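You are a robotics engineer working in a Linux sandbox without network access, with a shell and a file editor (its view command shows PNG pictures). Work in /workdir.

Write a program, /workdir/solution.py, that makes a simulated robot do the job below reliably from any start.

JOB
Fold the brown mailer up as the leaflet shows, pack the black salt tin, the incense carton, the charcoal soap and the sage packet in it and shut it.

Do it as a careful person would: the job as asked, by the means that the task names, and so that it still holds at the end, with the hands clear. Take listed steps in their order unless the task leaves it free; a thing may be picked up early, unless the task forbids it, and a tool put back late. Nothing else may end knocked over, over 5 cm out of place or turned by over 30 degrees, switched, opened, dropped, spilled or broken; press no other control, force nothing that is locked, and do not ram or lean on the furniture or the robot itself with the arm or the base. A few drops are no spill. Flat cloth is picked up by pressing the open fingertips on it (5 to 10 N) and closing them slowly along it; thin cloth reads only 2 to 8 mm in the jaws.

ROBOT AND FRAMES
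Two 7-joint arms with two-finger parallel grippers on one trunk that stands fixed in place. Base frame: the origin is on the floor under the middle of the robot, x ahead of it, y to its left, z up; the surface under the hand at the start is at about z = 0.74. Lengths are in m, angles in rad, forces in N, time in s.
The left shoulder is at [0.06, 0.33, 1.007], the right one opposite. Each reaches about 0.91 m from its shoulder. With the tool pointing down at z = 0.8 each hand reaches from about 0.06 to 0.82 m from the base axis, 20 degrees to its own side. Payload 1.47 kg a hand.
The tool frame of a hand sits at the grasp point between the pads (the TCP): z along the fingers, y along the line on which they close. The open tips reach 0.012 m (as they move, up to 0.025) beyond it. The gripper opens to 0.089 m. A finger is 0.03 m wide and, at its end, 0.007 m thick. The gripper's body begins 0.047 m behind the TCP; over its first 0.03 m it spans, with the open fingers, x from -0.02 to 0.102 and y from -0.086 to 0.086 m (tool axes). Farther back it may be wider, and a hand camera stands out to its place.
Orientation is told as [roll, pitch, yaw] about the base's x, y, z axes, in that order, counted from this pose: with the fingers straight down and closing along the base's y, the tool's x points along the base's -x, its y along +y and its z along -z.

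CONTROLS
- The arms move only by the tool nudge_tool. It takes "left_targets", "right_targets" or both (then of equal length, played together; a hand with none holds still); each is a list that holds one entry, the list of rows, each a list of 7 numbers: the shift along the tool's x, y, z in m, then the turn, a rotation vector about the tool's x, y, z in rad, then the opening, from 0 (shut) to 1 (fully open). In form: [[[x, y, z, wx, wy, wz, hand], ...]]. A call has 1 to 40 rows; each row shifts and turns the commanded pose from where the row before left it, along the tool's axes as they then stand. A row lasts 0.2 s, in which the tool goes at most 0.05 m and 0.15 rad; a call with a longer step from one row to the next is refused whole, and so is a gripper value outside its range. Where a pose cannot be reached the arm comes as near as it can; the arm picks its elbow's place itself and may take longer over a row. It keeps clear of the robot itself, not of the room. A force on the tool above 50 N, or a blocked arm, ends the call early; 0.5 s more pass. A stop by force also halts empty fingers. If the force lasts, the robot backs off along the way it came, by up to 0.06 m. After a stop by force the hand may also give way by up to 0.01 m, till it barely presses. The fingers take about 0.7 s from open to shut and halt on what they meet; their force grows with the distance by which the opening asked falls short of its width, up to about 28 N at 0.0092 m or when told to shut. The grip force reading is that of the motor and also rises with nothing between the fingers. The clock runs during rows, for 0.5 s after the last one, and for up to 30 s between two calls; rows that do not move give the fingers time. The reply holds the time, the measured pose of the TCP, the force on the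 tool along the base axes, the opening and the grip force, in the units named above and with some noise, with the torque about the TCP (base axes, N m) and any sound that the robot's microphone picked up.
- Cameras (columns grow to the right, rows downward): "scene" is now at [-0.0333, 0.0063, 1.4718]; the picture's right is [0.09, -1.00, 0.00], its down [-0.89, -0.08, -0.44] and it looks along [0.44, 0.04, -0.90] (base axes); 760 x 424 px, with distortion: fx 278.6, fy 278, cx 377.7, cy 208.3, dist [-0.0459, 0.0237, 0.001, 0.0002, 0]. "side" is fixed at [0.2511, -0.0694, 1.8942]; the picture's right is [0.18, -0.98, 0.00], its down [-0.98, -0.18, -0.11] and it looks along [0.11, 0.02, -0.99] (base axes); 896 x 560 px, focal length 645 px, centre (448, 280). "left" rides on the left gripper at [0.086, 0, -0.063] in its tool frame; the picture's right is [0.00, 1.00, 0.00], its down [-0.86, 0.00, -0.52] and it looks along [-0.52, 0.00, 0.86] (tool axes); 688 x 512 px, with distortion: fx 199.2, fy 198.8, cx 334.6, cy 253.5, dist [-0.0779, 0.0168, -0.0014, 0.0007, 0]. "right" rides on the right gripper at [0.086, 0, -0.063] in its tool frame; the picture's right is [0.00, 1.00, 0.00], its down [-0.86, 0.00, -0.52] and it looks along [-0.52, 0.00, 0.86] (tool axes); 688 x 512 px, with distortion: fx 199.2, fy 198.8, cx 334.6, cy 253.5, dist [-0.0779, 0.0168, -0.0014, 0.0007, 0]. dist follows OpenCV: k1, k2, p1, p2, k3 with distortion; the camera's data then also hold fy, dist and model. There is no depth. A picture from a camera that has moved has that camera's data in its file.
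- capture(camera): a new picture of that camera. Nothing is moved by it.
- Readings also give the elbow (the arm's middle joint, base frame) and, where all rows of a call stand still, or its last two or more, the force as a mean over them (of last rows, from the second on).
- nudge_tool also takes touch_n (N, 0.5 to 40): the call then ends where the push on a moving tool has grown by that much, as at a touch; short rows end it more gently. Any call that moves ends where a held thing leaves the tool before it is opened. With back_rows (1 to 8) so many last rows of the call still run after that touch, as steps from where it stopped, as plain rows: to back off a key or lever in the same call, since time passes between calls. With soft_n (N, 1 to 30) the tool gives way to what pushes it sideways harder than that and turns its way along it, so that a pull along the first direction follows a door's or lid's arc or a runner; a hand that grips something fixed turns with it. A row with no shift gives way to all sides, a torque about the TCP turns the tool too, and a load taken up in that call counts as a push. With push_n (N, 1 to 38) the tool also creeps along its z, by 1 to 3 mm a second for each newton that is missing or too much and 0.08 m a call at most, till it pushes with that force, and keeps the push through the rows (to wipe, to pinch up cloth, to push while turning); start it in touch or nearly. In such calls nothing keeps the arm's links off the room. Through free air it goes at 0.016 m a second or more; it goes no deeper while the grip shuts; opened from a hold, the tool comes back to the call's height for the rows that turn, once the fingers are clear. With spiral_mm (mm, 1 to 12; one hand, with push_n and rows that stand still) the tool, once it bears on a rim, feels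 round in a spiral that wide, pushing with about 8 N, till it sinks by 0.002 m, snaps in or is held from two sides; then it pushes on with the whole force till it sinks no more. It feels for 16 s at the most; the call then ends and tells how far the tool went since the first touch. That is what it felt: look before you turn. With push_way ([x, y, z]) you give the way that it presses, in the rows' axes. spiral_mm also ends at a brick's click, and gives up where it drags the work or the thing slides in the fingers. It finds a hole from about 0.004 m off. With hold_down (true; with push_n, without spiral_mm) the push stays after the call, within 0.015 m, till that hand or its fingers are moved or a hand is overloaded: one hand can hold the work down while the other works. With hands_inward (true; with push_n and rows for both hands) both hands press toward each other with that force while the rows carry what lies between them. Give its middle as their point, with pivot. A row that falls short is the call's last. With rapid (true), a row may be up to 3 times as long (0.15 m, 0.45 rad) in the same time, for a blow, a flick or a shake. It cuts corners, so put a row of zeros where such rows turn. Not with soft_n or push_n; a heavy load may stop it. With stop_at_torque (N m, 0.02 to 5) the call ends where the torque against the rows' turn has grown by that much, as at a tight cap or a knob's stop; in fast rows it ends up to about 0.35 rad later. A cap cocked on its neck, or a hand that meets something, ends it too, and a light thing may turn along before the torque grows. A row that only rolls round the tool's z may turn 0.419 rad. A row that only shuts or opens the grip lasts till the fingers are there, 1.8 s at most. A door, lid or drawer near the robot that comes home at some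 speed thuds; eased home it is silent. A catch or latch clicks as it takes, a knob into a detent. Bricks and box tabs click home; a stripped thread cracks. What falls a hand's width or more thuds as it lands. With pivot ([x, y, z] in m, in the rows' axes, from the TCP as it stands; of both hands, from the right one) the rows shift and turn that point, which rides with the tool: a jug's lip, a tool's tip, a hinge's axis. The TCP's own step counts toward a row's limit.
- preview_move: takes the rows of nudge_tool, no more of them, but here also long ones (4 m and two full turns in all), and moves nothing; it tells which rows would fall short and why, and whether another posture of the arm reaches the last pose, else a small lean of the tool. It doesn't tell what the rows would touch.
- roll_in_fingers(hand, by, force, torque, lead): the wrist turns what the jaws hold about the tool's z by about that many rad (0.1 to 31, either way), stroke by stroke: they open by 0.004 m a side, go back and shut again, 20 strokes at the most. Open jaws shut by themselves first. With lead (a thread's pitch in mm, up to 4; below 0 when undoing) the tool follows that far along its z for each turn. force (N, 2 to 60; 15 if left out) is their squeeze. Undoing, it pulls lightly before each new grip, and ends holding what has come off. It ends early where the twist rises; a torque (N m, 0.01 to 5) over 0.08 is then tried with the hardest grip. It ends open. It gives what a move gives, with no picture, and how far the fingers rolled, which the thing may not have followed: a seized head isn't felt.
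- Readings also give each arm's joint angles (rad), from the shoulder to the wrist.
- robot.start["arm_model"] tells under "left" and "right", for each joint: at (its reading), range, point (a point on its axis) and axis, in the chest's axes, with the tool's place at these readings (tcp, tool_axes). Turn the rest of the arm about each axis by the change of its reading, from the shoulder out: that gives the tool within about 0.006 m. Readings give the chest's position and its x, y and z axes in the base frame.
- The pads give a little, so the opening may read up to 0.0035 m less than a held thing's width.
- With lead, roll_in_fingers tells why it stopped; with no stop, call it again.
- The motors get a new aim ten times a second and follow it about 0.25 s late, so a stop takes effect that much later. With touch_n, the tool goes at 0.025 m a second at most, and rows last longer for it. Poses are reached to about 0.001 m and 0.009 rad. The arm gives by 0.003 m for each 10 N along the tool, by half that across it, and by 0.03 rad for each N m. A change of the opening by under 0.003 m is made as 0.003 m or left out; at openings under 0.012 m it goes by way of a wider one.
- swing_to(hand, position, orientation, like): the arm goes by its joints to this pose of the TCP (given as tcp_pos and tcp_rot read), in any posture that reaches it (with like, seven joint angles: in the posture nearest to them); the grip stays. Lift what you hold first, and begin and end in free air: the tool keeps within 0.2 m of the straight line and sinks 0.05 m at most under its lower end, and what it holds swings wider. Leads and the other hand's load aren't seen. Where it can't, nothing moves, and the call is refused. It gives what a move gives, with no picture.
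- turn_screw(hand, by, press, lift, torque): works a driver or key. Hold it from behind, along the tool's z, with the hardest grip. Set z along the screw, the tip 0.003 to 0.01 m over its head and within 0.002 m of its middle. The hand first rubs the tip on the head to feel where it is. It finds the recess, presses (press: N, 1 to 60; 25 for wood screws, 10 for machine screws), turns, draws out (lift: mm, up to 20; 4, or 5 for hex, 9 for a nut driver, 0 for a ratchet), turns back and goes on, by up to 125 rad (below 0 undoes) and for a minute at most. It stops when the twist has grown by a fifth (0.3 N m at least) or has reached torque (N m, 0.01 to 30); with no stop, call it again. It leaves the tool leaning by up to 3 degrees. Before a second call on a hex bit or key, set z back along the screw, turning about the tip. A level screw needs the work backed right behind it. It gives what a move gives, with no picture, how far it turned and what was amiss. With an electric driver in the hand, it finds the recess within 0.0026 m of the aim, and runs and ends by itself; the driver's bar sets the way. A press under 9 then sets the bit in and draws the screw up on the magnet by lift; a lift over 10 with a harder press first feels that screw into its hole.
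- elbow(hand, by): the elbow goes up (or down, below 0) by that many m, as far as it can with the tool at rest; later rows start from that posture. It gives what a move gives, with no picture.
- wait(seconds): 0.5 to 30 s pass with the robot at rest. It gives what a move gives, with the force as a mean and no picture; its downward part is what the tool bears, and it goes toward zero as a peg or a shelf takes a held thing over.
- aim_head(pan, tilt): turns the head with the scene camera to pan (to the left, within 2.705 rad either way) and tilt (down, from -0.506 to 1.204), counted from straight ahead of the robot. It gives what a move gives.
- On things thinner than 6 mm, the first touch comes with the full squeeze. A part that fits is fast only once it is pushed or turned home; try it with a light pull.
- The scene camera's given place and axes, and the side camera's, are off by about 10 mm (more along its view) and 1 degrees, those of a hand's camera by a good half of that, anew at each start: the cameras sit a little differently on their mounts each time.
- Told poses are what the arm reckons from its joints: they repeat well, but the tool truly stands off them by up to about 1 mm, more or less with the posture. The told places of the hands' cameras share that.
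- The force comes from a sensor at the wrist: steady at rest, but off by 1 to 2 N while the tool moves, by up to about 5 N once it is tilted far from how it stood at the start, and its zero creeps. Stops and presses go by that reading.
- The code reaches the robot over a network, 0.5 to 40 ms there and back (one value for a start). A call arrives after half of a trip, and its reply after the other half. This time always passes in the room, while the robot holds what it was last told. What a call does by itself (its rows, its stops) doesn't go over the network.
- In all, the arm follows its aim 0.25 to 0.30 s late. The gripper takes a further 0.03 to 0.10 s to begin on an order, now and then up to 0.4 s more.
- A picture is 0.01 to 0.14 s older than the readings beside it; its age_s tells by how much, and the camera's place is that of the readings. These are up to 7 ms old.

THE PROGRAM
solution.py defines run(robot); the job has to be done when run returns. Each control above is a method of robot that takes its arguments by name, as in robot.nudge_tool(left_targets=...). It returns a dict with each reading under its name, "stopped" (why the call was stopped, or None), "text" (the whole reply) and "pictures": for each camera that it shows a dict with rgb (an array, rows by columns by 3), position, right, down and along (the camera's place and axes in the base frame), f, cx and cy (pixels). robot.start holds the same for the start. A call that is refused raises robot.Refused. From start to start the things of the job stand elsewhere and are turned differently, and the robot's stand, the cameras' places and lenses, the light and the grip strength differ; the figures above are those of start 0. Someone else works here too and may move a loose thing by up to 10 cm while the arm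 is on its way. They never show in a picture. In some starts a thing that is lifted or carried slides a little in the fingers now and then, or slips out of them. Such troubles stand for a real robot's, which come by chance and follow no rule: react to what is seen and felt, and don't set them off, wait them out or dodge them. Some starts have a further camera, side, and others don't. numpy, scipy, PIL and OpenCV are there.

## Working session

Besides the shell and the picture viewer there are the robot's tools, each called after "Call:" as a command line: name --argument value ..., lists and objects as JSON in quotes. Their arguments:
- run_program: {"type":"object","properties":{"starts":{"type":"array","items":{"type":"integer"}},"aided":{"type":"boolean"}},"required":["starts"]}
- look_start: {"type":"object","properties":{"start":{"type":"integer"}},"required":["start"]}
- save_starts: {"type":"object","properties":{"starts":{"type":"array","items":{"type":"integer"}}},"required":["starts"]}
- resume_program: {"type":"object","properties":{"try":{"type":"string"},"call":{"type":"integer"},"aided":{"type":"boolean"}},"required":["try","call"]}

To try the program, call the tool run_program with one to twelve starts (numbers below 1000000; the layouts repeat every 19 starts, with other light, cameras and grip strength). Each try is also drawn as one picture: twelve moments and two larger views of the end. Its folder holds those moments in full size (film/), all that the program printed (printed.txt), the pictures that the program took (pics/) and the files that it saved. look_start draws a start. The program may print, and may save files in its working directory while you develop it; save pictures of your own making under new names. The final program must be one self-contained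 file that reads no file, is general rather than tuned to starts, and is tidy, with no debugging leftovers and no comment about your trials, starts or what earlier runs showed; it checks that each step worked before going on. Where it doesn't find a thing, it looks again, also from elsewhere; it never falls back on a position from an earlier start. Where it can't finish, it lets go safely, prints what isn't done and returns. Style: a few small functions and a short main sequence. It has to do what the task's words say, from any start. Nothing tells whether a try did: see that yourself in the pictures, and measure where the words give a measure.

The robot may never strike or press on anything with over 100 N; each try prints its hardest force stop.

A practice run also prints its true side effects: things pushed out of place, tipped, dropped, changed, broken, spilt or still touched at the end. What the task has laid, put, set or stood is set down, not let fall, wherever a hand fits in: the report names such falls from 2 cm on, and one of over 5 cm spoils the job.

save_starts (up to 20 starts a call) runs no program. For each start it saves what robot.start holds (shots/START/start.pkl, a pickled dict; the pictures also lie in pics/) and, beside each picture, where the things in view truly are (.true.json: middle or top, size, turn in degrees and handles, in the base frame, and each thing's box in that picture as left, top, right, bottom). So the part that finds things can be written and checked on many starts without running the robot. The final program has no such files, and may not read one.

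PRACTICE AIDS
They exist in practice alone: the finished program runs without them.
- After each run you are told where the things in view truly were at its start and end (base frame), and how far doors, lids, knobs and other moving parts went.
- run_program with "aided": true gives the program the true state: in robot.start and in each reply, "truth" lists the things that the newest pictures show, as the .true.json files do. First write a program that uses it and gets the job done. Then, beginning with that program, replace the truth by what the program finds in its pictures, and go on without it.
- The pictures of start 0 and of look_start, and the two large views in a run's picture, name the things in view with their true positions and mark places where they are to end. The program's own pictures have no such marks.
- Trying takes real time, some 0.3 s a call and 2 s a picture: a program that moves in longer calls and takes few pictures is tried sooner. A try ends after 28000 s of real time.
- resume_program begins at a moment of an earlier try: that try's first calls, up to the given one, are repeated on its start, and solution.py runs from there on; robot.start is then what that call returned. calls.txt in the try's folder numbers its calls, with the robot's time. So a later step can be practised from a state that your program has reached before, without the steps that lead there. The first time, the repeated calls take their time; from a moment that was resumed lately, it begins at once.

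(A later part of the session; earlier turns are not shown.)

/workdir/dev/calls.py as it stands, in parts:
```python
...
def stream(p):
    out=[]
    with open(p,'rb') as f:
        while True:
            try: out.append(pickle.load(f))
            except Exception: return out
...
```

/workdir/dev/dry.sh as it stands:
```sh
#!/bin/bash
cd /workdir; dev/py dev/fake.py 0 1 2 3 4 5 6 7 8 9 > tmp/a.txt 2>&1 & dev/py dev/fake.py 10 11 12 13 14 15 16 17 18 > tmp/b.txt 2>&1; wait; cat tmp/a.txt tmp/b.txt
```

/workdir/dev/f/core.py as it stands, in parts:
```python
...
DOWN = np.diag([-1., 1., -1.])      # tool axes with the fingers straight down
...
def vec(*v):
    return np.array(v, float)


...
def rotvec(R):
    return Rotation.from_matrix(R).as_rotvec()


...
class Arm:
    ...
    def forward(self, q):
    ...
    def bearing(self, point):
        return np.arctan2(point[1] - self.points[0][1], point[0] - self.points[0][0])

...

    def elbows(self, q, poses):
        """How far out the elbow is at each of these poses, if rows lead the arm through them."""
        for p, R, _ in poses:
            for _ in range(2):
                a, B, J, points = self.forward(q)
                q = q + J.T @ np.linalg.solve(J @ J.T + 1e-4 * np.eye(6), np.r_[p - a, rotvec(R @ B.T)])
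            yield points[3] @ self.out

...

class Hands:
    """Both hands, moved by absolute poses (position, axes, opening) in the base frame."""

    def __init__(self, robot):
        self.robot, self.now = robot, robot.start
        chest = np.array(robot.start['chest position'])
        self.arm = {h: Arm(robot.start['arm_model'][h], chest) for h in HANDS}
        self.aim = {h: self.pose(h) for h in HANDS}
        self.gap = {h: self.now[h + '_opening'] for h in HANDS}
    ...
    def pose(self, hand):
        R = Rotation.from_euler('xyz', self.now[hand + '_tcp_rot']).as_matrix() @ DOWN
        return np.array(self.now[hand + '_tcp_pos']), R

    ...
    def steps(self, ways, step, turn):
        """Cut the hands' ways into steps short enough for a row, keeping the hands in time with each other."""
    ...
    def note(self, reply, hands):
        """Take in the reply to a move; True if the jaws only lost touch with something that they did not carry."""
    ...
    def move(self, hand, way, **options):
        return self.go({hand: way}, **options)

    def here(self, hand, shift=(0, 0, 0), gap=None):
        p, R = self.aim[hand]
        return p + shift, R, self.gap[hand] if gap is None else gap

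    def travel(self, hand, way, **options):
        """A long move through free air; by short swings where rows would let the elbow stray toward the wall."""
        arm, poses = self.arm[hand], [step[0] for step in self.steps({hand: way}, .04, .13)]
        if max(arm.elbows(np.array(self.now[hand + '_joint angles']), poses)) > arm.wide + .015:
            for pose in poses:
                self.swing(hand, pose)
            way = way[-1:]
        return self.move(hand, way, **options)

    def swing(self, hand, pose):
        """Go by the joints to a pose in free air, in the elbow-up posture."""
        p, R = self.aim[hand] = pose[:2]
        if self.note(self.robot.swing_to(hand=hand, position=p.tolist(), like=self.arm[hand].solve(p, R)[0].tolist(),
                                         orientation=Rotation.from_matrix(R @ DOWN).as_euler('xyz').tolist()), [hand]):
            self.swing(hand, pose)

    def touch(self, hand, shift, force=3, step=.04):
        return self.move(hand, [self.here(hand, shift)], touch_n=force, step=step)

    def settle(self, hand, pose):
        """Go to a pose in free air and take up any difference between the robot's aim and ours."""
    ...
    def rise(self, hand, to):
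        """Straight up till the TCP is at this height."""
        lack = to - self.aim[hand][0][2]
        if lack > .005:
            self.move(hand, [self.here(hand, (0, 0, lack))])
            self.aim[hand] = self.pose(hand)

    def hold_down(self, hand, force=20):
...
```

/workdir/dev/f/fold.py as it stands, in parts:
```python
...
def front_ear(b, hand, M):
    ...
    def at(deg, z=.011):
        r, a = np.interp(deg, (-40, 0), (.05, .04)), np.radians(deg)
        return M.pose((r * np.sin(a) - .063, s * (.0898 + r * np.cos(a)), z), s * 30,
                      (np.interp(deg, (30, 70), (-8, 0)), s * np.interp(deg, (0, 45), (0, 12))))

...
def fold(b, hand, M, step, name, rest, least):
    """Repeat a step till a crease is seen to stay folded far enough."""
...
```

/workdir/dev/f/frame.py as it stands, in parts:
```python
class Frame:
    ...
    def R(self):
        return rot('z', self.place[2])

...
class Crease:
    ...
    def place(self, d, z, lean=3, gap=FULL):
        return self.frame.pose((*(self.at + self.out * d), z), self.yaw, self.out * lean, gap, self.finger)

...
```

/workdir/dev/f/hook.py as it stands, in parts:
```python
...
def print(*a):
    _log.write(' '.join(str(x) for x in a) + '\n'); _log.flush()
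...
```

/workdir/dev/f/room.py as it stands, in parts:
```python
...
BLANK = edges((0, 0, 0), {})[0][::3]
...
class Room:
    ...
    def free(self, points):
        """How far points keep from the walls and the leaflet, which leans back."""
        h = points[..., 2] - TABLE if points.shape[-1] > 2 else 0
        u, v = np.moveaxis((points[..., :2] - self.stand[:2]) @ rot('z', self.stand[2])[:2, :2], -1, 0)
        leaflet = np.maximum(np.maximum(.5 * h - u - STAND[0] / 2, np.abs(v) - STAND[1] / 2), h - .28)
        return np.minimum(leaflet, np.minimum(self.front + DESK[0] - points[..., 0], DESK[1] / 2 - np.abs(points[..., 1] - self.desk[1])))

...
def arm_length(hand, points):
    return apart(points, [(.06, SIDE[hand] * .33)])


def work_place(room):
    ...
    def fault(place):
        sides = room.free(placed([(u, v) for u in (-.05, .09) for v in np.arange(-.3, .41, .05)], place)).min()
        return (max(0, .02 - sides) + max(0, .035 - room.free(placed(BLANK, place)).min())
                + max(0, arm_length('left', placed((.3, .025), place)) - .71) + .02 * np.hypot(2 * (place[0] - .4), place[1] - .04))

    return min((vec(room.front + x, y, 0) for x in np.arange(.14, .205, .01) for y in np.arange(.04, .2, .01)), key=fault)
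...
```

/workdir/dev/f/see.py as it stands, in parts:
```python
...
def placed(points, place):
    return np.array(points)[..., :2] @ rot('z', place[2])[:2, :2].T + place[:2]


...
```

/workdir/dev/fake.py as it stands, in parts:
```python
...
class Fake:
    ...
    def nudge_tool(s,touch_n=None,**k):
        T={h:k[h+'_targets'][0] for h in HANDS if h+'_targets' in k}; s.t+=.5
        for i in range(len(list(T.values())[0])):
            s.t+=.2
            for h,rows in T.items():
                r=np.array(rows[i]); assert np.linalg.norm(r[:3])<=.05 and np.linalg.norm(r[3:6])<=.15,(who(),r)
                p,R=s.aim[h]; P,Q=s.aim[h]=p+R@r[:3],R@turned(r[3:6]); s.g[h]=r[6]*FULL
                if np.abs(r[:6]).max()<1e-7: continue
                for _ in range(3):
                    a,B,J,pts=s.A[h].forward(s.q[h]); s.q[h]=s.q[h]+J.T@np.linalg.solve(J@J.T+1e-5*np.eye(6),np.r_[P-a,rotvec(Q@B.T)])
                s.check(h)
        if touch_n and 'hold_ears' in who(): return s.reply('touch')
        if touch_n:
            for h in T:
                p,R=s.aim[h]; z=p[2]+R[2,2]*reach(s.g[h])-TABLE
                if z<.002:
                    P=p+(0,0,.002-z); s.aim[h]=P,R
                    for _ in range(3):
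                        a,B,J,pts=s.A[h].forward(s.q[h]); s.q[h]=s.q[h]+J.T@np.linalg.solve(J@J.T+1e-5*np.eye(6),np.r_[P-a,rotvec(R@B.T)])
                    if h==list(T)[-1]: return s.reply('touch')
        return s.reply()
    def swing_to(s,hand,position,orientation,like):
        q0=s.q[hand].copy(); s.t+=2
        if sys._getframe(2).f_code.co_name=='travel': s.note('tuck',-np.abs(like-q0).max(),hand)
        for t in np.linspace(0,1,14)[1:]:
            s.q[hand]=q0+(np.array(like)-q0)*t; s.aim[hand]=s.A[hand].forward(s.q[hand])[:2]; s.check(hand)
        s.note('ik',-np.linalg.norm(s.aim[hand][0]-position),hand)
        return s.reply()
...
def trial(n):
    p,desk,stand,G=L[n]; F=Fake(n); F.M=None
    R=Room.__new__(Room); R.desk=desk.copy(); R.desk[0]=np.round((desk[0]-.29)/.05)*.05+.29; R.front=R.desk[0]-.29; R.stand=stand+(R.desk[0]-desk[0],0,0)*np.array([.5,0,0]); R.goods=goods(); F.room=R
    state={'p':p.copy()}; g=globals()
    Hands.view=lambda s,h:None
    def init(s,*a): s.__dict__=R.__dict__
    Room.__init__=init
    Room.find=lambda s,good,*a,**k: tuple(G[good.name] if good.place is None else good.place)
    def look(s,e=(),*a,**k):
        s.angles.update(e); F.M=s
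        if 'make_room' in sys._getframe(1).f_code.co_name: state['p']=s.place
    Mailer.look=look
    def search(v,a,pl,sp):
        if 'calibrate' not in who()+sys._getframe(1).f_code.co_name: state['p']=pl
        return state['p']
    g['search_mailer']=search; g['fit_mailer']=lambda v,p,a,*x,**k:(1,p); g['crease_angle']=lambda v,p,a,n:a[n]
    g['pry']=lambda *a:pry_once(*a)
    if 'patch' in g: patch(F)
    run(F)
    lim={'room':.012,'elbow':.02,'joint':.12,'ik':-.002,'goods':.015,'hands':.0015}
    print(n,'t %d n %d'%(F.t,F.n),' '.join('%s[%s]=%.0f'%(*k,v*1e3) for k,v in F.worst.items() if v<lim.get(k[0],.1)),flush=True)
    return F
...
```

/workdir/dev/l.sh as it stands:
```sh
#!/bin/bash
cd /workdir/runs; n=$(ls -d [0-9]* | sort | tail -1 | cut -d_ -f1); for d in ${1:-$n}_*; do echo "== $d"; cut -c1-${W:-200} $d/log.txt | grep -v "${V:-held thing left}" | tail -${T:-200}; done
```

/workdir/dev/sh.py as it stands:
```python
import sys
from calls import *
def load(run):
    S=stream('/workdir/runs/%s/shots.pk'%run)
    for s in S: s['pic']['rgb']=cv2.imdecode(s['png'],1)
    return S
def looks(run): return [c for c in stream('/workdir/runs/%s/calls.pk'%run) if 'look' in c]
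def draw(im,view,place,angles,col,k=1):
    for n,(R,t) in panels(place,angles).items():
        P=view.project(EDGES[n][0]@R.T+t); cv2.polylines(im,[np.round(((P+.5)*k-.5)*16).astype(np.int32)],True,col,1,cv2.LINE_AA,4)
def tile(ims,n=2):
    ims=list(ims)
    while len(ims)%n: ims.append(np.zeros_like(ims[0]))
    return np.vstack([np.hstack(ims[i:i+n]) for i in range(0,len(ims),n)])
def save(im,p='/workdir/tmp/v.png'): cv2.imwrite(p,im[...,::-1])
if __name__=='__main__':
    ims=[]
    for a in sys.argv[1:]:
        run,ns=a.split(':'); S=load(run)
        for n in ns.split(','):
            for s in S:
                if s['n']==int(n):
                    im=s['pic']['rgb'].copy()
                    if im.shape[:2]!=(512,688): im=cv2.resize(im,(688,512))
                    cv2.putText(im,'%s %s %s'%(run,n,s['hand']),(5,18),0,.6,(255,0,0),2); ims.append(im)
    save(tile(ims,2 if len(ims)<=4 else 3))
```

```bash
cd /workdir; mkdir -p dev/keep; cp -r dev/f dev/keep/f074; W=170 dev/l.sh 074
```

```text
== 074_start0
18 calibrate [ 0.388 -0.002  0.118] [-0.8 -0.2  0.1] [array([ 3.6,  6.7, -1.5, -0.5,  0.4, -0.3]), array([-0.2, -3.1,  4.7, -0.1,  0.2, -0.4])]
18 find incense carton e [-1.  -0.1  0. ]
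18 find charcoal soap e [ 0.7 -0.3  1. ]
18 find sage packet e [ 1.1 -1.7 -2. ]
18 find black salt tin e [-1.6 -3.2  0. ]
work [0.38 0.12 0.  ] desk [ 0.49 -0.03  0.  ] stand [ 0.595 -0.388 14.   ]
24 make_room e[-0.5 -0.2  0.1] 
29 find incense carton e [-2.2 -0.2  2. ]
33 pick incense carton left [  0.321   0.426 156.   ] 0.0356 6.9
45 make_room e[-0.4 -0.1  0.1] 
50 find black salt tin e [-0.   0.2  0. ]
54 pick black salt tin left [ 0.355  0.302 40.   ] 0.048 18.8
66 make_room e[-0.6 -0.1  0.1] 
78 slide {'left': (0, 0.195), 'right': (0, -0.195)} [ 0.388 -0.002  0.085] [0.38 0.12 0.  ]
84 make_room e[-0.6 -0.8 -0.3] 
95 slide {'left': (0, 0.195), 'right': (0, -0.195)} [ 0.383  0.11  -0.265] [0.38 0.12 0.  ]
101 make_room e[-0.6 -0.1 -0.1] 
120 calibrate [ 0.382  0.119 -0.026] [-0.8  0.1 -0. ] [array([ 3.9,  6.4, -1.7, -0.5,  0.3, -0.3]), array([ 0.1, -2.3,  4.4,  0. ,  0.2, -0.4])]
135 front_wall/hold e[0.  1.4 0.1] 
152 front_wall e[ 0.2 -1.   0.7] front=14/15
164  e[-0.2 -0.7  0.5] front=79/77
165 crease front 81
176 back_wall/hold e[-0.4 -1.1  0.2] 
205 back_wall/hold e[ 0.9 -0.6  0.4] tuck=10/9
218  e[-0.6 -0.4 -0.1] back=77/75 lid=4/3
219 crease back 78
229  e[ 0.4 -0.3  0.2] back=72/75
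230 crease left back ear 78
  #236 front_ear/home/rise: stopped in row 3 (left hand): the arm was blocked (forearm on something outside); the commanded pose is now the measured one
  #238 let_go/touch: stopped in row 2 (left hand): the arm was blocked (forearm on something outside); the commanded pose is now the measured one
Stopped: an arm met something (stopped in row 3 (left hand): the arm was blocked (forearm on something outside); the commanded pose is now the measured one). Not done: fo
== 074_start10
18 calibrate [  0.409  -0.191 116.805] [-2.1  0.1 -0.2] [array([ 3.7, -0.2, 12. , -0.2, -0.4, -0.1]), array([ 3.4,  0.6, -4.8, -0.2, -0.2, -0.3])]
18 find incense carton e [ 1.  -1.5 -1. ]
18 find charcoal soap e [-1.4  1.5 -2. ]
18 find sage packet e [0.7 1.3 1. ]
18 find black salt tin e [-0.5 -3.6  0. ]
work [0.4  0.04 0.  ] desk [ 0.54  -0.115  0.   ] stand [ 0.7   -0.458  0.   ]
24 make_room e[-1.6 -0.  -0.1] 
29 find incense carton e [ 0.6 -0.6 -1. ]
33 pick incense carton left [  0.372   0.24  160.   ] 0.0356 7.1
45 make_room e[-1.7 -0.1 -0.1] 
50 find black salt tin e [1.  0.2 0. ]
54 pick black salt tin left [ 0.406  0.337 40.   ] 0.0484 16.6
66 make_room e[-1.8 -0.1 -0.1] 
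77 slide {'left': (0.255, 0), 'right': (-0.09, 0.05)} [  0.409  -0.191 116.853] [ 0.43  -0.07  68.164]
89 make_room e[-0.3 -0.  -0.5] 
100 slide {'left': (0.255, 0), 'right': (-0.09, 0.05)} [  0.416  -0.18  113.464] [ 0.434 -0.063 66.188]
106 make_room e[-0.3  0.8 -0.7] 
117 slide {'left': (0.255, 0), 'right': (-0.09, 0.05)} [  0.425  -0.155 105.319] [ 0.438 -0.066 57.048]
130 make_room e[ 0.2 -0.2 -0.6] 
141 slide {'left': (0.255, 0), 'right': (-0.09, 0.05)} [ 0.44  -0.117 89.372] [ 0.418 -0.032 40.962]
155 make_room e[-0.4  0.3 -0.6] 
166 slide {'left': (0.255, 0), 'right': (-0.09, -0.05)} [ 0.439 -0.075 67.414] [ 0.411  0.007 19.662]
181 make_room e[-0.4  0.3 -0.6] 
193 slide {'left': (0.255, 0), 'right': (0, -0.195)} [ 0.437 -0.056 55.378] [0.405 0.028 6.922]
209 make_room e[ 0.8  0.4 -0.2] 
220 slide {'left': (0, 0.195), 'right': (0, -0.195)} [ 0.406  0.    18.802] [0.4  0.04 0.  ]
226 make_room e[ 0.3  0.7 -0.5] 
237 slide {'left': (0, 0.195), 'right': (0, -0.195)} [0.4   0.036 3.456] [0.4  0.04 0.  ]
243 make_room e[-0.1  0.1  0. ] 
262 calibrate [0.402 0.04  1.067] [0.1 0.5 0.1] [array([ 3.4,  0. , 12.1, -0.2, -0.3, -0.1]), array([ 3.7,  1.4, -6.8, -0.2, -0.2, -0.3])]
277 front_wall/hold e[ 0.2 -0.3 -0.1] 
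295 front_wall e[ 0.2  0.2 -0.2] front=13/15
310  e[ 0.6 -0.5 -0.4] front=79/77
311 crease front 78
322 back_wall/hold e[ 0.8  0.9 -0.5] 
351 back_wall/hold e[ 1.3  2.  -0.2] tuck=10/9
364  e[-0.1  1.9  0.4] back=77/75 lid=4/3
365 crease back 78
375  e[0.4 1.9 0.3] back=73/75
376 crease left back ear 84
386  e[0.2 1.8 0.3] front=75/77
387 crease left front ear 87
401 hold e[0.7 1.  0.1] lbe=80/82 lfe=81/82
412  e[0.5 1.3 0.1] 
413 crease right back ear 78
423  e[1.1 1.4 0.2] 
424 crease right front ear 87
441 side_up/hold e[0.3 0.8 0.5] rbe=82/82 rfe=85/82
475  e[0.1 0.7 0.5] ll=18/17 lr=6/8 lw=47/47
476 crease left wall 48
489 side_up/hold e[0.8 0.8 0.3] 
519  e[-0.5  0.7  0.2] rl=18/17 rr=7/8 rw=47/47
520 crease right wall 48
535 hold_ears e[0.3 0.5 0.3] back=90/90 front=91/90 lid=1/0 rw=30/35
  #546 lock: heard: click, click
560  e[0.4 3.4 0. ] lbe=90/90 lfe=90/90 ll=88/90 lr=92/90 lw=90/90
  #571 lock: heard: click, click
585  e[1.  0.1 0.5] rbe=90/90 rfe=90/90 rl=86/90 rr=94/90 rw=90/90
593 find incense carton e [-0.4  0.6  0. ]
604 find incense carton e [-0.2  0.3  0. ]
609 find incense carton e [ 0.  -0.2  0. ]
613 pick incense carton left [  0.567   0.267 174.   ] 0.0356 7.0
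619 pack e[0.7 1.  0.2] 
    held incense carton [ 1.3 -0.   4.5] 0
631 find charcoal soap e [-0.5  0.6  0. ]
635 pick charcoal soap right [ 0.536 -0.341  8.   ] 0.038 18.2
641 pack e[0.8 0.4 0.2] 
    held charcoal soap [ 3.4 -0.4  5.5] 0
657 find sage packet e [ 0.7  0.4 -1. ]
661 pick sage packet right [  0.398  -0.411 172.   ] 0.0716 5.6
667 pack e[0.1 0.1 0.3] 
    held sage packet [-0.9 -0.8  5.5] 0
679 find black salt tin e [-0.1  1.5  0. ]
683 pick black salt tin left [ 0.689  0.36  41.711] 0.0484 16.5
698 pack e[1.  1.3 0.3] 
    held black salt tin [3.3 0.3 6.5] 0
717 shut/fold_wing/hold_wall e[ 0.4  0.6 -0.2] 
731 shut e[0.1 1.8 0.3] lg=85/87
732 crease left wing 90
743 shut/fold_wing/hold_wall e[ 0.9  2.3 -0.3] 
760 shut e[-0.3  1.   0.6] rg=86/87
761 crease right wing 87
768 shut e[-1.5  0.8  0.6] 
780 shut/tuck_in e[-0.2 -0.2  0. ] lg=88/87 lid=66/68 rg=88/87 tuck=104/100
781 crease lid 66
789 shut e[-0.6  0.4 -0.2] lid=92/90
790 crease lid 96
```

View /workdir/runs/074_start0/film.png

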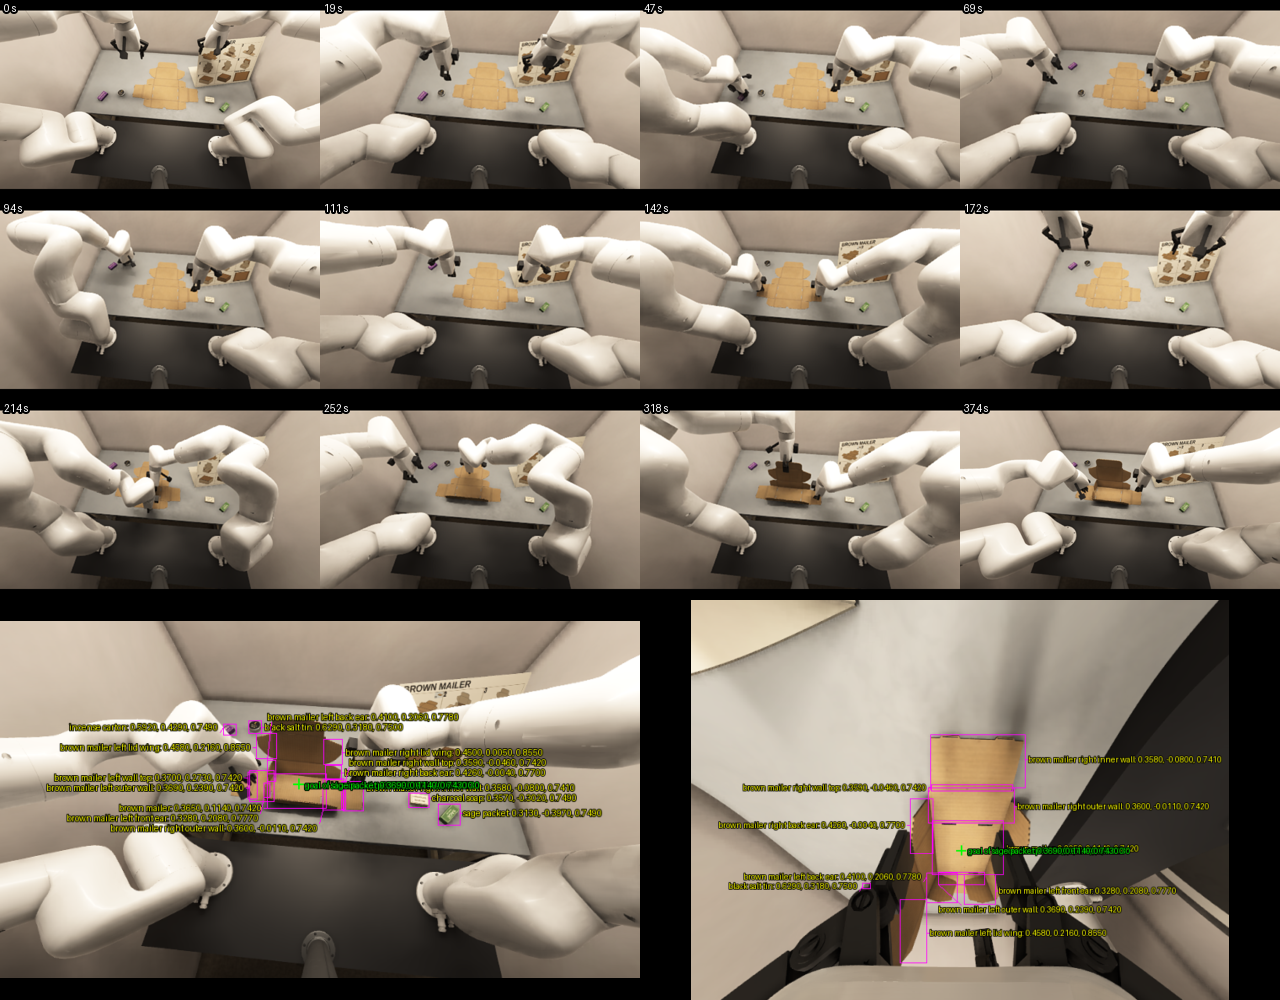

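```bash
cd /workdir; cat > tmp/t29.py <<'E'
from calls import *
run,a,b,h=sys.argv[1],int(sys.argv[2]),int(sys.argv[3]),sys.argv[4]
for c in stream('/workdir/runs/%s/calls.pk'%run):
    if 'n' in c and a<=c['n']<=b: print(c['n'],c['who'],c['call'][:5],np.array(c[h+'_tcp_pos']),np.round(c[h+'_joint angles'],2),np.array(c[h+'_elbow']),np.round(c['args'].get('like',[]),2))
E
dev/py tmp/t29.py 074_start0 226 240 left; dev/py tmp/t29.py 067_start0 225 245 left | grep front_ear; dev/py -c "
import pickle;print(pickle.load(open('/workdir/shots/0/start.pkl','rb'))['arm_model']['left']['range'])"; cat runs/074_start0/printed.txt | tail -3
```

```text
226 back_ear/home/travel nudge [0.343 0.373 0.952] [-0.18 -0.64  0.02  2.65  0.01  1.13  1.38] [-0.072  0.305  1.273] []
227 back_ear/home/swing swing [0.342 0.372 0.952] [-0.18 -0.65  0.03  2.65  0.01  1.13  1.38] [-0.072  0.305  1.273] [-0.15 -0.64 -0.    2.65 -0.    1.14  1.38]
231 front_ear/swing swing [0.27  0.242 0.945] [ 0.47 -1.06 -0.02  2.9  -0.08  1.18 -2.16] [-0.145  0.436  1.195] [ 0.45 -1.06  0.    2.9  -0.06  1.17 -2.18]
232 front_ear/settle nudge [0.27  0.243 0.835] [ 0.46 -0.85 -0.04  3.15 -0.13  0.72 -2.13] [-0.106  0.414  1.24 ] []
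233 front_ear/settle nudge [0.269 0.243 0.834] [ 0.46 -0.85 -0.04  3.15 -0.13  0.72 -2.13] [-0.106  0.414  1.239] []
234 front_ear nudge [0.343 0.201 0.775] [ 1.5  -0.31 -1.31  2.87 -0.29  0.33 -2.18] [0.105 0.41  1.29 ] []
235 front_ear nudge [0.326 0.24  0.774] [ 1.03 -0.34 -1.02  3.02 -0.6   0.22 -2.06] [0.061 0.415 1.292] []
236 front_ear/home/rise nudge [0.325 0.239 0.846] [ 0.81 -0.73 -0.73  2.99 -0.55  0.64 -2.04] [-0.028  0.474  1.252] []
237 let_go nudge [0.325 0.239 0.846] [ 0.82 -0.73 -0.73  2.99 -0.55  0.64 -2.04] [-0.028  0.474  1.252] []
238 let_go/touch nudge [0.324 0.243 0.871] [ 0.76 -0.79 -0.61  2.95 -0.45  0.77 -2.08] [-0.048  0.475  1.243] []
239 let_go nudge [0.324 0.242 0.871] [ 0.76 -0.79 -0.61  2.95 -0.46  0.77 -2.08] [-0.048  0.475  1.244] []
240 let_go/touch nudge [0.324 0.243 0.871] [ 0.76 -0.79 -0.61  2.95 -0.46  0.77 -2.08] [-0.048  0.475  1.244] []
243 fold_up/front_ear/swing swing [0.281 0.243 0.944] [ 0.44 -1.   -0.02  2.88 -0.08  1.14 -2.18] [-0.136  0.425  1.209] [ 0.42 -1.01  0.    2.88 -0.06  1.14 -2.2 ]
244 fold_up/front_ear/settle nudge [0.281 0.244 0.834] [ 0.43 -0.78 -0.04  3.12 -0.13  0.68 -2.14] [-0.093  0.402  1.252] []
245 fold_up/front_ear/settle nudge [0.281 0.244 0.834] [ 0.43 -0.79 -0.05  3.13 -0.13  0.67 -2.15] [-0.094  0.403  1.251] []
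[[-3.05433, 3.05433], [-2.02458, 2.05949], [-3.05433, 3.05433], [-0.05236, 3.15905], [-3.05433, 3.05433], [-1.65806, 3.10669], [-3.05433, 3.05433]]
```

```bash
cd /workdir; cat > tmp/t30.py <<'E'
from sh import *
for run in sys.argv[1:]:
    print(run,' '.join('%s:%s'%(c['look'],c['true'][0] is not None and '(%.0f,%.0f,%.0f)'%tuple(c['true'][0]*(1e3,1e3,1))) for c in looks(run) if 'make_room' not in c['who']))
E
dev/py tmp/t30.py 074_start0 074_start10 067_start0 067_start9 070_start1; dev/py dev/calls.py 074_start0 128 135 r;  dev/py dev/calls.py 074_start0 166 176 r; dev/py dev/calls.py 074_start0 194 216 r
```

```text
074_start0 135:(384,120,0) 152:(385,121,-1) 164:(386,121,-1) 176:(385,120,-1) 205:(365,112,-2) 218:(364,112,-2) 229:(364,112,-2)
074_start10 277:(403,40,1) 295:(404,40,1) 310:(404,41,1) 322:(405,41,1) 351:(387,33,0) 364:(386,33,0) 375:(386,33,0) 386:(386,33,0) 401:(386,33,0) 412:(386,33,0) 423:(386,33,0) 441:(387,33,0) 475:(386,33,0) 489:(387,32,0) 519:(386,33,0) 535:(386,33,0) 560:(387,34,0) 585:(387,34,0) 619:(387,34,0) 641:(387,34,0) 667:(387,34,0) 698:(387,34,0) 717:(387,34,0) 731:(384,32,1) 743:(384,32,1) 760:(381,31,-1) 768:(380,31,-1) 780:(380,31,0) 789:(380,31,0)
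067_start0 144:(383,119,-1) 161:(384,119,-1) 173:(385,120,-1) 186:(385,119,-2) 217:(378,114,-2) 230:(377,114,-1) 241:(377,114,-1) 252:(378,114,-1) 267:(377,113,-1) 278:(377,113,-1) 289:(377,113,-1) 307:(378,115,-1)
067_start9 125:(398,37,-1) 143:(400,37,-1) 155:(402,38,-2) 168:(403,39,-2) 198:(396,33,-2) 211:(395,33,-2) 222:(395,33,-2) 233:(395,33,-2) 248:(395,33,-2) 259:(395,33,-2) 270:(395,33,-2) 288:(396,34,-2) 320:(395,28,-2) 334:(396,28,-2)
070_start1 162:(443,108,-1) 179:(444,108,-1) 191:(445,108,-1) 204:(443,108,-1) 235:(436,102,-1) 248:(435,102,-1) 259:(436,102,-1) 270:(436,102,-1) 285:(436,102,-1) 296:(436,102,-1) 307:(436,102,-1) 325:(437,103,-1) 356:(436,103,-1) 370:(437,103,-1) 401:(435,104,-1) 417:(435,104,-1)
128 settle nu |r tip[ 16.5 -44.8  24.6] g0 F[-0.2  0.4 -0.6]
129 hold nu |r tip[ 17.2 -45.5  11.2] g0 F[-0.2  0.4 -0.5]
130 touch nu |r tip[ 16.5 -44.9   4.3] g0 F[0.  0.5 0.4]
131 hold_down nu |r tip[ 17.5 -43.8   3.2] g0 F[-4.3 -4.8 18. ]
132 hold_down nu |r tip[ 17.5 -43.8   2.9] g0 F[-3.6 -4.2 35.6]
133 hold_down nu |r tip[ 17.5 -43.8   3. ] g0 F[-0.3  0.1 34.8]
  look 135 [0.384 0.12  0.   ] {}
166 rise nu |r tip[  8.3 -52.9   4.6] g0 F[-0.   0.5 -0.2]
167 hold nu |r tip[150.4  -4.4  50.4] g0 F[-0.1 -0.3 -0.6]
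168 settle nu |r tip[149.5  -5.1  24.8] g0 F[ 0.1  0.  -0.5]
169 settle nu |r tip[150.6  -3.5  24.9] g0 F[ 0.1 -0.2 -0.6]
170 hold nu |r tip[150.7  -3.6  12.5] g0 F[-0.4 -0.2 -0.6]
171 touch nu |r tip[150.1  -3.6   4.2] g0 F[ 0.  -0.6 -0.1]
172 hold_down nu |r tip[151.8  -1.8   3.1] g0 F[-5.7 -5.3 17.5]
173 hold_down nu |r tip[151.8  -1.9   3. ] g0 F[-4.8 -4.9 35.1]
174 hold_down nu |r tip[151.5  -1.9   2.9] g0 F[-0.2 -0.6 34.8]
  look 176 [ 0.385  0.12  -1.   ] {'front': 79}
194 rise nu |r tip[146.8  -6.2   3.6] g0 F[2.5 2.2 7.4]
195 back_wall nu |r tip[  17.5 -125.4   34.5] g50 F[ 0.3  0.6 -0.5]
196 hold nu |r tip[  -2.6 -195.    35.3] g50 F[-0.2 -0.1 -0.5]
197 settle nu |r tip[  -2.  -194.8   21. ] g50 F[-0.1  0.1 -0.5]
198 settle nu |r tip[  -0.2 -191.3   24.3] g50 F[-0.3 -0.2 -0.8]
199 hold nu |r tip[   0.2 -191.1   11.7] g50 F[-0.2  0.1 -0.4]
200 touch nu |r tip[   0.  -190.9    5.3] g50 F[-0.5 -0.4  0.4]
201 hold_down nu |r tip[   0.7 -191.2    4.4] g52 F[-4.4 -3.5 16.5]
202 hold_down nu |r tip[  -0.2 -190.9    4.1] g55 F[-6.  -0.4 34.6]
203 hold_down nu |r tip[  -0.9 -190.9    4. ] g55 F[-4.3 -2.1 34.7]
  look 205 [ 0.365  0.112 -2.   ] {'tuck': 10}
207 back_wall nu |r tip[  22.1 -182.2    4. ] g55 F[-4.  -1.9 34.6]
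208 settle nu |r tip[  22.1 -182.2    4. ] g55 F[-4.2 -2.3 35.2]
209 settle nu |r tip[  22.1 -182.2    4. ] g55 F[-4.1 -2.  34.5]
210 back_wall nu |r tip[  22.1 -182.2    4. ] g55 F[-4.2 -2.  34.9]
211 back_wall nu |r tip[  22.1 -182.2    4. ] g55 F[-4.2 -2.1 34.6]
212 back_wall nu |r tip[  22.1 -182.2    3.9] g55 F[-4.3 -2.2 34.9]
213 back_wall nu |r tip[  22.1 -182.2    3.9] g55 F[-4.5 -2.2 34.9]
214 rise nu |r tip[  22.1 -182.2    3.9] g55 F[-3.8 -1.8 33.9]
215 travel nu |r tip[  22.1 -182.2    4. ] g55 F[-4.1 -2.7 34.4]
216 swing sw |r tip[  22.1 -182.2    3.9] g55 F[-4.4 -2.2 34.6]
```

```bash
cd /workdir; python3 - <<'E'
p='dev/f/core.py'; s=open(p).read()
s=s.replace('''        lack = to - self.aim[hand][0][2]
        if lack > .005:
            self.move(hand, [self.here(hand, (0, 0, lack))])
            self.aim[hand] = self.pose(hand)
''','''        for _ in range(3):
            lack = to - self.pose(hand)[0][2]
            if lack > .005:
                self.move(hand, [self.here(hand, (0, 0, lack))])
                self.aim[hand] = self.pose(hand)
''')
open(p,'w').write(s)
p='dev/f/room.py'; s=open(p).read()
s=s.replace('''        return (max(0, .02 - sides) + max(0, .035 - room.free(placed(BLANK, place)).min())
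                + max(0, arm_length('left', placed((.3, .025), place)) - .71) + .02 * np.hypot(2 * (place[0] - .4), place[1] - .04))
''','''        near, far = arm_length('left', placed([(-.095, .128), (.3, .025)], place))
        lacks = .02 - sides, .035 - room.free(placed(BLANK, place)).min(), far - .71, (.28 - near) * .3
        return np.maximum(0, lacks).sum() + .02 * np.hypot(2 * (place[0] - .4), place[1] - .04)
''')
open(p,'w').write(s)
p='dev/fake.py'; s=open(p).read()
s=s.replace("        s.angles.update(e); F.M=s\n","        s.angles.update(e); F.M=s\n        if s.angles.get('tuck')==9 and not state.get('d'): state['d']=1; s.place=s.place+(-.006,-.005,0)\n")
s=s.replace("print(n,'t %d n %d'%(F.t,F.n),","print(n,F.M.place[:2],'%.2f'%R.front,'t %d n %d'%(F.t,F.n),").replace("v<lim.get(k[0],.1)","v<lim.get(k[0],.15) and k[0]!='tuck'")
open(p,'w').write(s)
E
dev/dry.sh 2>&1 | cut -c1-300
```

```text
0 [0.39 0.13] 0.20 t 796 n 463 room[survey:r]=5 j4[front_wall:l]=100 j4[front_ear:l]=22 room[back_ear:r]=7 j7[roll_in:l]=102 j4[bring/carry:l]=116 j4[pack/bring:l]=120
1 [0.43 0.1 ] 0.30 t 793 n 463 j7[roll_in:l]=139
2 [0.39 0.04] 0.20 t 816 n 479 j4[pack/bring:l]=141
3 [0.39 0.03] 0.20 t 792 n 463 j4[pack/bring:l]=141
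4 [0.43 0.08] 0.30 t 799 n 466 
5 [0.39 0.07] 0.20 t 809 n 479 j4[front_ear:l]=119 j4[bring/carry:l]=129 j4[pack/bring:l]=120
6 [0.39 0.04] 0.20 t 760 n 447 j4[pack/bring:l]=141 j4[pick/hover:r]=145 j4[pack/pick:r]=77 j4[bring/carry:r]=82
7 [0.43 0.11] 0.30 t 788 n 463 j7[roll_in:l]=139
8 [0.37 0.04] 0.20 t 798 n 466 j7[front_wall:l]=91 j4[front_ear:l]=126 j4[bring/carry:l]=91 j4[pack/bring:l]=75
9 [0.39 0.04] 0.20 t 786 n 463 j4[pack/bring:l]=140 j4[pack/pick:r]=125 j4[bring/carry:r]=133
10 [0.39 0.04] 0.25 t 866 n 503 elbow[back_ear:l]=17 elbow[back_ear/home:l]=18 j4[pack/bring:l]=140 j7[pick/hover:r]=116 j7[pack/pick:r]=142 j7[bring/carry:r]=147
11 [0.43 0.11] 0.30 t 817 n 479 j7[roll_in:l]=139
12 [0.43 0.11] 0.30 t 815 n 479 j7[roll_in:l]=139
13 [0.4  0.07] 0.25 t 809 n 479 j4[front_ear:l]=147
14 [0.39 0.04] 0.20 t 832 n 485 elbow[survey:l]=11 elbow[set_down/carry:l]=16 elbow[back_ear:l]=13 elbow[back_ear/home:l]=15 elbow[pack/pick:l]=15 j4[pack/bring:l]=139
15 [0.39 0.05] 0.25 t 836 n 495 j4[bring/carry:l]=107 j4[pack/bring:l]=132 j7[bring/carry:l]=140
16 [0.43 0.11] 0.30 t 841 n 493 j7[roll_in:l]=139
17 [0.39 0.05] 0.25 t 785 n 463 j4[bring/carry:l]=134 j4[pack/bring:l]=132
18 [0.39 0.04] 0.25 t 838 n 493 j4[pack/bring:l]=141
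```

```bash
cd /workdir; dev/py tmp/t29.py 067_start0 246 250 left; python3 - <<'E'
p='dev/f/core.py'; s=open(p).read()
a=s.index("    def elbows(self"); e=s.index("class Hands:")
s=s[:a]+'''    def elbow(self, q):
        return self.forward(q)[3][3] @ self.out

    def follow(self, q, p, R, wide=np.inf, upright=False):
        """The joint angles next to q for a pose, with the elbow upright or at most so far out; and the error left."""
        for _ in range(60):
            a, B, J, points = self.forward(q)
            over = max(0, points[3] @ self.out - wide)
            err = np.r_[p - a, .3 * rotvec(R @ B.T), -q[2] if upright else -over]
            if np.abs(err).max() < 1e-4:
                break
            elbow = np.eye(7)[2] if upright else np.cross(J[3:].T, points[3] - points) @ self.out * (np.arange(7) < 3) * (over > 0)
            J = np.vstack([J[:3], .3 * J[3:], elbow])
            step = J.T @ np.linalg.solve(J @ J.T + 2e-4 * np.eye(7), err)
            q = q + step * min(1, .4 / np.abs(step).max())
        return q, np.abs(err).max()

    def chain(self, q, poses, wide=np.inf):
        for p, R, _ in poses:
            q = self.follow(q, p, R, wide)[0]
            yield q

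    def solve(self, p, R):
        """Joint angles for a pose, with the elbow up and not too far out; and how badly they do."""
        q = vec(self.bearing(p - R[:, 2] * .2) * self.axes[0][2], 0, 0, 2.2, 0, 1, 0)
        q[6] = rotvec(self.forward(q)[1].T @ R)[2] * np.sign(self.axes[6] @ self.R[:, 2])
        q, error = self.follow(self.follow(q, p, R, upright=True)[0], p, R, self.wide)
        q[[4, 6]] = (q[[4, 6]] + np.pi) % (2 * np.pi) - np.pi
        margin = np.minimum(q - self.range[:, 0], self.range[:, 1] - q)
        return q, error + .1 * np.maximum(0, .2 - margin).sum()


'''+s[e:]
a=s.index("    def travel(self"); e=s.index("    def touch(self")
s=s[:a]+'''    def travel(self, hand, way, **options):
        """A move through free air; by short swings where rows would let the elbow stray toward the wall."""
        arm, poses = self.arm[hand], [step[0] for step in self.steps({hand: way}, .04, .13)]
        joints = np.array(self.now[hand + '_joint angles'])
        wide = max(arm.wide, arm.elbow(joints) - .012)
        if max(map(arm.elbow, arm.chain(joints, poses))) > wide + .015:
            for pose, like in zip(poses, arm.chain(joints, poses, wide)):
                self.swing(hand, pose, like)
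            way = way[-1:]
        return self.move(hand, way, **options)

    def swing(self, hand, pose, like=None):
        """Go by the joints to a pose in free air, in the elbow-up posture unless another is given."""
        p, R = self.aim[hand] = pose[:2]
        like = self.arm[hand].solve(p, R)[0] if like is None else like
        if self.note(self.robot.swing_to(hand=hand, position=p.tolist(), like=like.tolist(),
                                         orientation=Rotation.from_matrix(R @ DOWN).as_euler('xyz').tolist()), [hand]):
            self.swing(hand, pose, like)

'''+s[e:]
s=s.replace("                self.move(hand, [self.here(hand, (0, 0, lack))])","                self.travel(hand, [self.here(hand, (0, 0, lack))])")
open(p,'w').write(s)
p='dev/f/fold.py'; s=open(p).read()
s=s.replace("s * np.interp(deg, (0, 45), (0, 12))))","s * np.interp(deg, (-25, 5, 45), (-12, 0, 12))))")
open(p,'w').write(s)
E
sed -i "s/ and k\[0\]!='tuck'/ and (k[0]!='tuck' or v<-.25)/; s/v<lim.get(k\[0\],.15)/v<lim.get(k[0],.11)/" dev/fake.py; dev/dry.sh 2>&1 | cut -c1-300; grep -n "^def \|^class " dev/box.py
```

```text
246 fold_up/front_ear nudge [0.356 0.203 0.775] [ 1.24 -0.12 -0.92  2.82  0.32  0.34 -2.62] [0.098 0.347 1.302] []
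247 fold_up/front_ear nudge [0.337 0.241 0.775] [ 0.84 -0.25 -0.68  3.01 -0.06  0.18 -2.42] [0.063 0.377 1.301] []
248 front_ear/home/rise nudge [0.337 0.241 0.86 ] [ 0.61 -0.64 -0.46  2.95 -0.21  0.63 -2.26] [-0.038  0.427  1.271] []
249 fold_up/front_ear/home nudge [0.337 0.241 0.952] [ 0.62 -0.82 -0.37  2.76 -0.17  1.   -2.22] [-0.076  0.45   1.243] []
250 front_ear/home/swing swing [0.352 0.374 0.952] [-0.16 -0.6   0.01  2.62  0.01  1.12  1.39] [-0.06   0.309  1.279] [-0.15 -0.6  -0.    2.62 -0.    1.12  1.4 ]
0 [0.39 0.13] 0.20 t 796 n 463 room[survey:r]=5 j4[front_wall:l]=100 room[back_ear:r]=7 j7[roll_in:l]=102
1 [0.43 0.1 ] 0.30 t 793 n 463 
2 [0.39 0.04] 0.20 t 817 n 479 
3 [0.39 0.03] 0.20 t 792 n 463 
4 [0.43 0.08] 0.30 t 799 n 466 
5 [0.39 0.07] 0.20 t 809 n 479 
6 [0.39 0.04] 0.20 t 760 n 447 j4[pack/pick:r]=77 j4[bring/carry:r]=82
7 [0.43 0.11] 0.30 t 788 n 463 
8 [0.37 0.04] 0.20 t 798 n 466 j7[front_wall:l]=91 j4[bring/carry:l]=91 j4[pack/bring:l]=75
9 [0.39 0.04] 0.20 t 787 n 463 
10 [0.39 0.04] 0.25 t 867 n 503 tuck[front_wall/home:l]=-266 elbow[back_ear:l]=17 elbow[back_ear/home:l]=18
11 [0.43 0.11] 0.30 t 817 n 479 
12 [0.43 0.11] 0.30 t 815 n 479 
13 [0.4  0.07] 0.25 t 809 n 479 
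14 [0.39 0.04] 0.20 t 833 n 485 elbow[survey:l]=11 elbow[set_down/carry:l]=15 tuck[front_wall/home:l]=-388 elbow[back_ear:l]=13 elbow[back_ear/home:l]=14 elbow[pack/pick:l]=15
15 [0.39 0.05] 0.25 t 837 n 495 j4[bring/carry:l]=107
16 [0.43 0.11] 0.30 t 841 n 493 
17 [0.39 0.05] 0.25 t 785 n 463 
18 [0.39 0.04] 0.25 t 838 n 493 
3:def mir(P): return [(u,-v) for u,v in P[::-1]]
4:def sym(P): return P+mir(P)
21:def placed(ang):
29:def _grid(x,y,z,step=.004):
33:def gripper(gap):
45:def poly_dist(P,X):
50:def cloud(pose):
52:def clear(pose,ang,limit=.012,skip=()):
64:def front_reach(pose,lean=.5):
```

```bash
cd /workdir; sed -n 5,66p dev/box.py | cut -c1-220
```

```text
PANELS={
 'base':(None,None,None,sym([(-.0563,.0932),(.0563,.0932)])),
 'fw':('base',(-.0563,0),(0,1),sym([(-.1195,.009),(-.1195,.0898),(-.0563,.0898)])+[]),
 'bw':('base',(.0563,0),(0,-1),sym([(.0563,.0898),(.1195,.0898)])),
 'l':('bw',(.1195,0),(0,-1),sym([(.1195,.082),(.229,.082)])),
 'tf':('l',(.229,0),(0,-1),sym([(.229,.077),(.272,.077),(.281,.073),(.285,.064)])),
}
for n,s in (('l',1),('r',-1)):
    f=(lambda P:P) if s>0 else mir
    PANELS[n+'ow']=('base',(0,s*.0932),(s,0),f([(-.058,.0932),(-.058,.1564),(.058,.1564),(.058,.0932)]))
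    PANELS[n+'wt']=(n+'ow',(0,s*.1564),(s,0),f([(-.054,.1564),(-.054,.1631),(.054,.1631),(.054,.1564)]))
    PANELS[n+'iw']=(n+'wt',(0,s*.1631),(s,0),f([(-.054,.1631),(-.0505,.225),(.0505,.225),(.054,.1631)]))
    PANELS[n+'fe']=('fw',(0,s*.0898),(s,0),f([(-.116,.0898),(-.116,.122),(-.101,.1423),(-.06,.1423),(-.06,.0898)]))
    PANELS[n+'be']=('bw',(0,s*.0898),(s,0),f([(.06,.0898),(.06,.1423),(.101,.1423),(.116,.122),(.116,.0898)]))
    PANELS[n+'lw']=('l',(0,s*.082),(s,0),f([(.124,.082),(.126,.098),(.137,.116),(.155,.13),(.178,.137),(.205,.137),(.224,.092),(.224,.082)]))
from scipy.spatial.transform import Rotation as _R
def placed(ang):
    """name -> (R, t) mapping flat coords (u,v,z about the mid plane) to the mailer frame"""
    T={}
    for n,(p,h,a,P) in PANELS.items():
        if p is None: T[n]=(np.eye(3),np.array([0,0,.0015])); continue
        Q=_R.from_rotvec(np.radians(ang.get(n,0))*np.array([*a,0.])).as_matrix(); h=np.array([*h,0.])
        R,t=T[p]; T[n]=(R@Q,t+R@(h-Q@h))
    return T
def _grid(x,y,z,step=.004):
    ax=[np.linspace(a,b,max(2,int(abs(b-a)/step)+1)) for a,b in (x,y,z)]
    G=np.stack(np.meshgrid(*ax,indexing='ij'),-1); m=np.zeros(G.shape[:3],bool); m[[0,-1]]=1; m[:,[0,-1]]=1; m[:,:,[0,-1]]=1
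    return G[m]
def gripper(gap):
    e=np.sqrt(.055**2-(gap/2-.0089)**2)-.0299; g=gap/2; out={}
    for s,n in ((1,'+'),(-1,'-')):
        f=[_grid((-.0143,.0143),(g,g+.007),(e-.008,e),.002),_grid((-.015,.015),(g,g+.0125),(e-.038,e-.008),.003)]
        out['fing'+n]=np.vstack(f)*[1,s,1]
        k=[_grid((-.015,.015),(g,g+.022),(e-.05,e-.038)),_grid((-.015,.015),(g,g+.036),(e-.058,e-.05)),_grid((-.018,.018),(0.01,.05+gap*.42),(-.06,e-.058))]
        out['knuck'+n]=np.vstack(k)*[1,s,1]
    out['body']=np.vstack([_grid((-.02,.02),(-.05,.05),(-.077,-.047)),_grid((-.037,.037),(-.035,.035),(-.13,-.077)),_grid((-.025,.025),(-.05,.05),(-.13,-.077))])
    out['bbox']=_grid((-.058,-.037),(-.018,.018),(-.125,-.077))
    out['cam']=np.vstack([_grid((.068,.105),(-.022,.022),(-.092,-.056)),_grid((.037,.08),(-.012,.012),(-.1,-.08))])
    a=np.linspace(0,6.28,50); out['wrist']=np.vstack([np.stack([.046*np.cos(a),.046*np.sin(a),np.full(50,z)],1) for z in np.arange(-.27,-.13,.006)])
    return out
def poly_dist(P,X):
    P=np.array(P); A=P; B=np.roll(P,-1,0); d=B-A
    t=np.clip(((X[:,None]-A)*d).sum(-1)/(d*d).sum(-1),0,1); D=np.linalg.norm(X[:,None]-A-t[...,None]*d,axis=-1).min(1)
    cr=((A[:,1]>X[:,None,1])!=(B[:,1]>X[:,None,1]))&(X[:,None,0]<A[:,0]+(X[:,None,1]-A[:,1])*d[:,0]/(d[:,1]+1e-12))
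    return np.where(cr.sum(1)%2==1,0,D)
def cloud(pose):
    return {n:G@pose[1].T+pose[0] for n,G in gripper(pose[2]).items()}
def clear(pose,ang,limit=.012,skip=()):
    """pose in the mailer frame (table z=0); list of (mm, part, panel)"""
    T=placed(ang); res=[]
    for part,X in cloud(pose).items():
        if X[:,2].min()<limit: res.append((round(X[:,2].min()*1000),part,'table'))
        for n,(R,t) in T.items():
            if n in skip: continue
            L=(X-t)@R; m=np.abs(L[:,2])<limit+.002
            if not m.any(): continue
            d=np.hypot(poly_dist(PANELS[n][3],L[m,:2]),np.maximum(np.abs(L[m,2])-.0015,0)).min()
            if d<limit: res.append((round(d*1000),part,n))
    return ' '.join('%s/%s=%d'%(p,n,d) for d,p,n in sorted(res))
def front_reach(pose,lean=.5):
    """for the leaflet: largest (u - lean*z) of the hand, by v band"""
    X=np.vstack(list(cloud(pose).values())); w=X[:,0]-lean*X[:,2]; v=np.abs(X[:,1])
```

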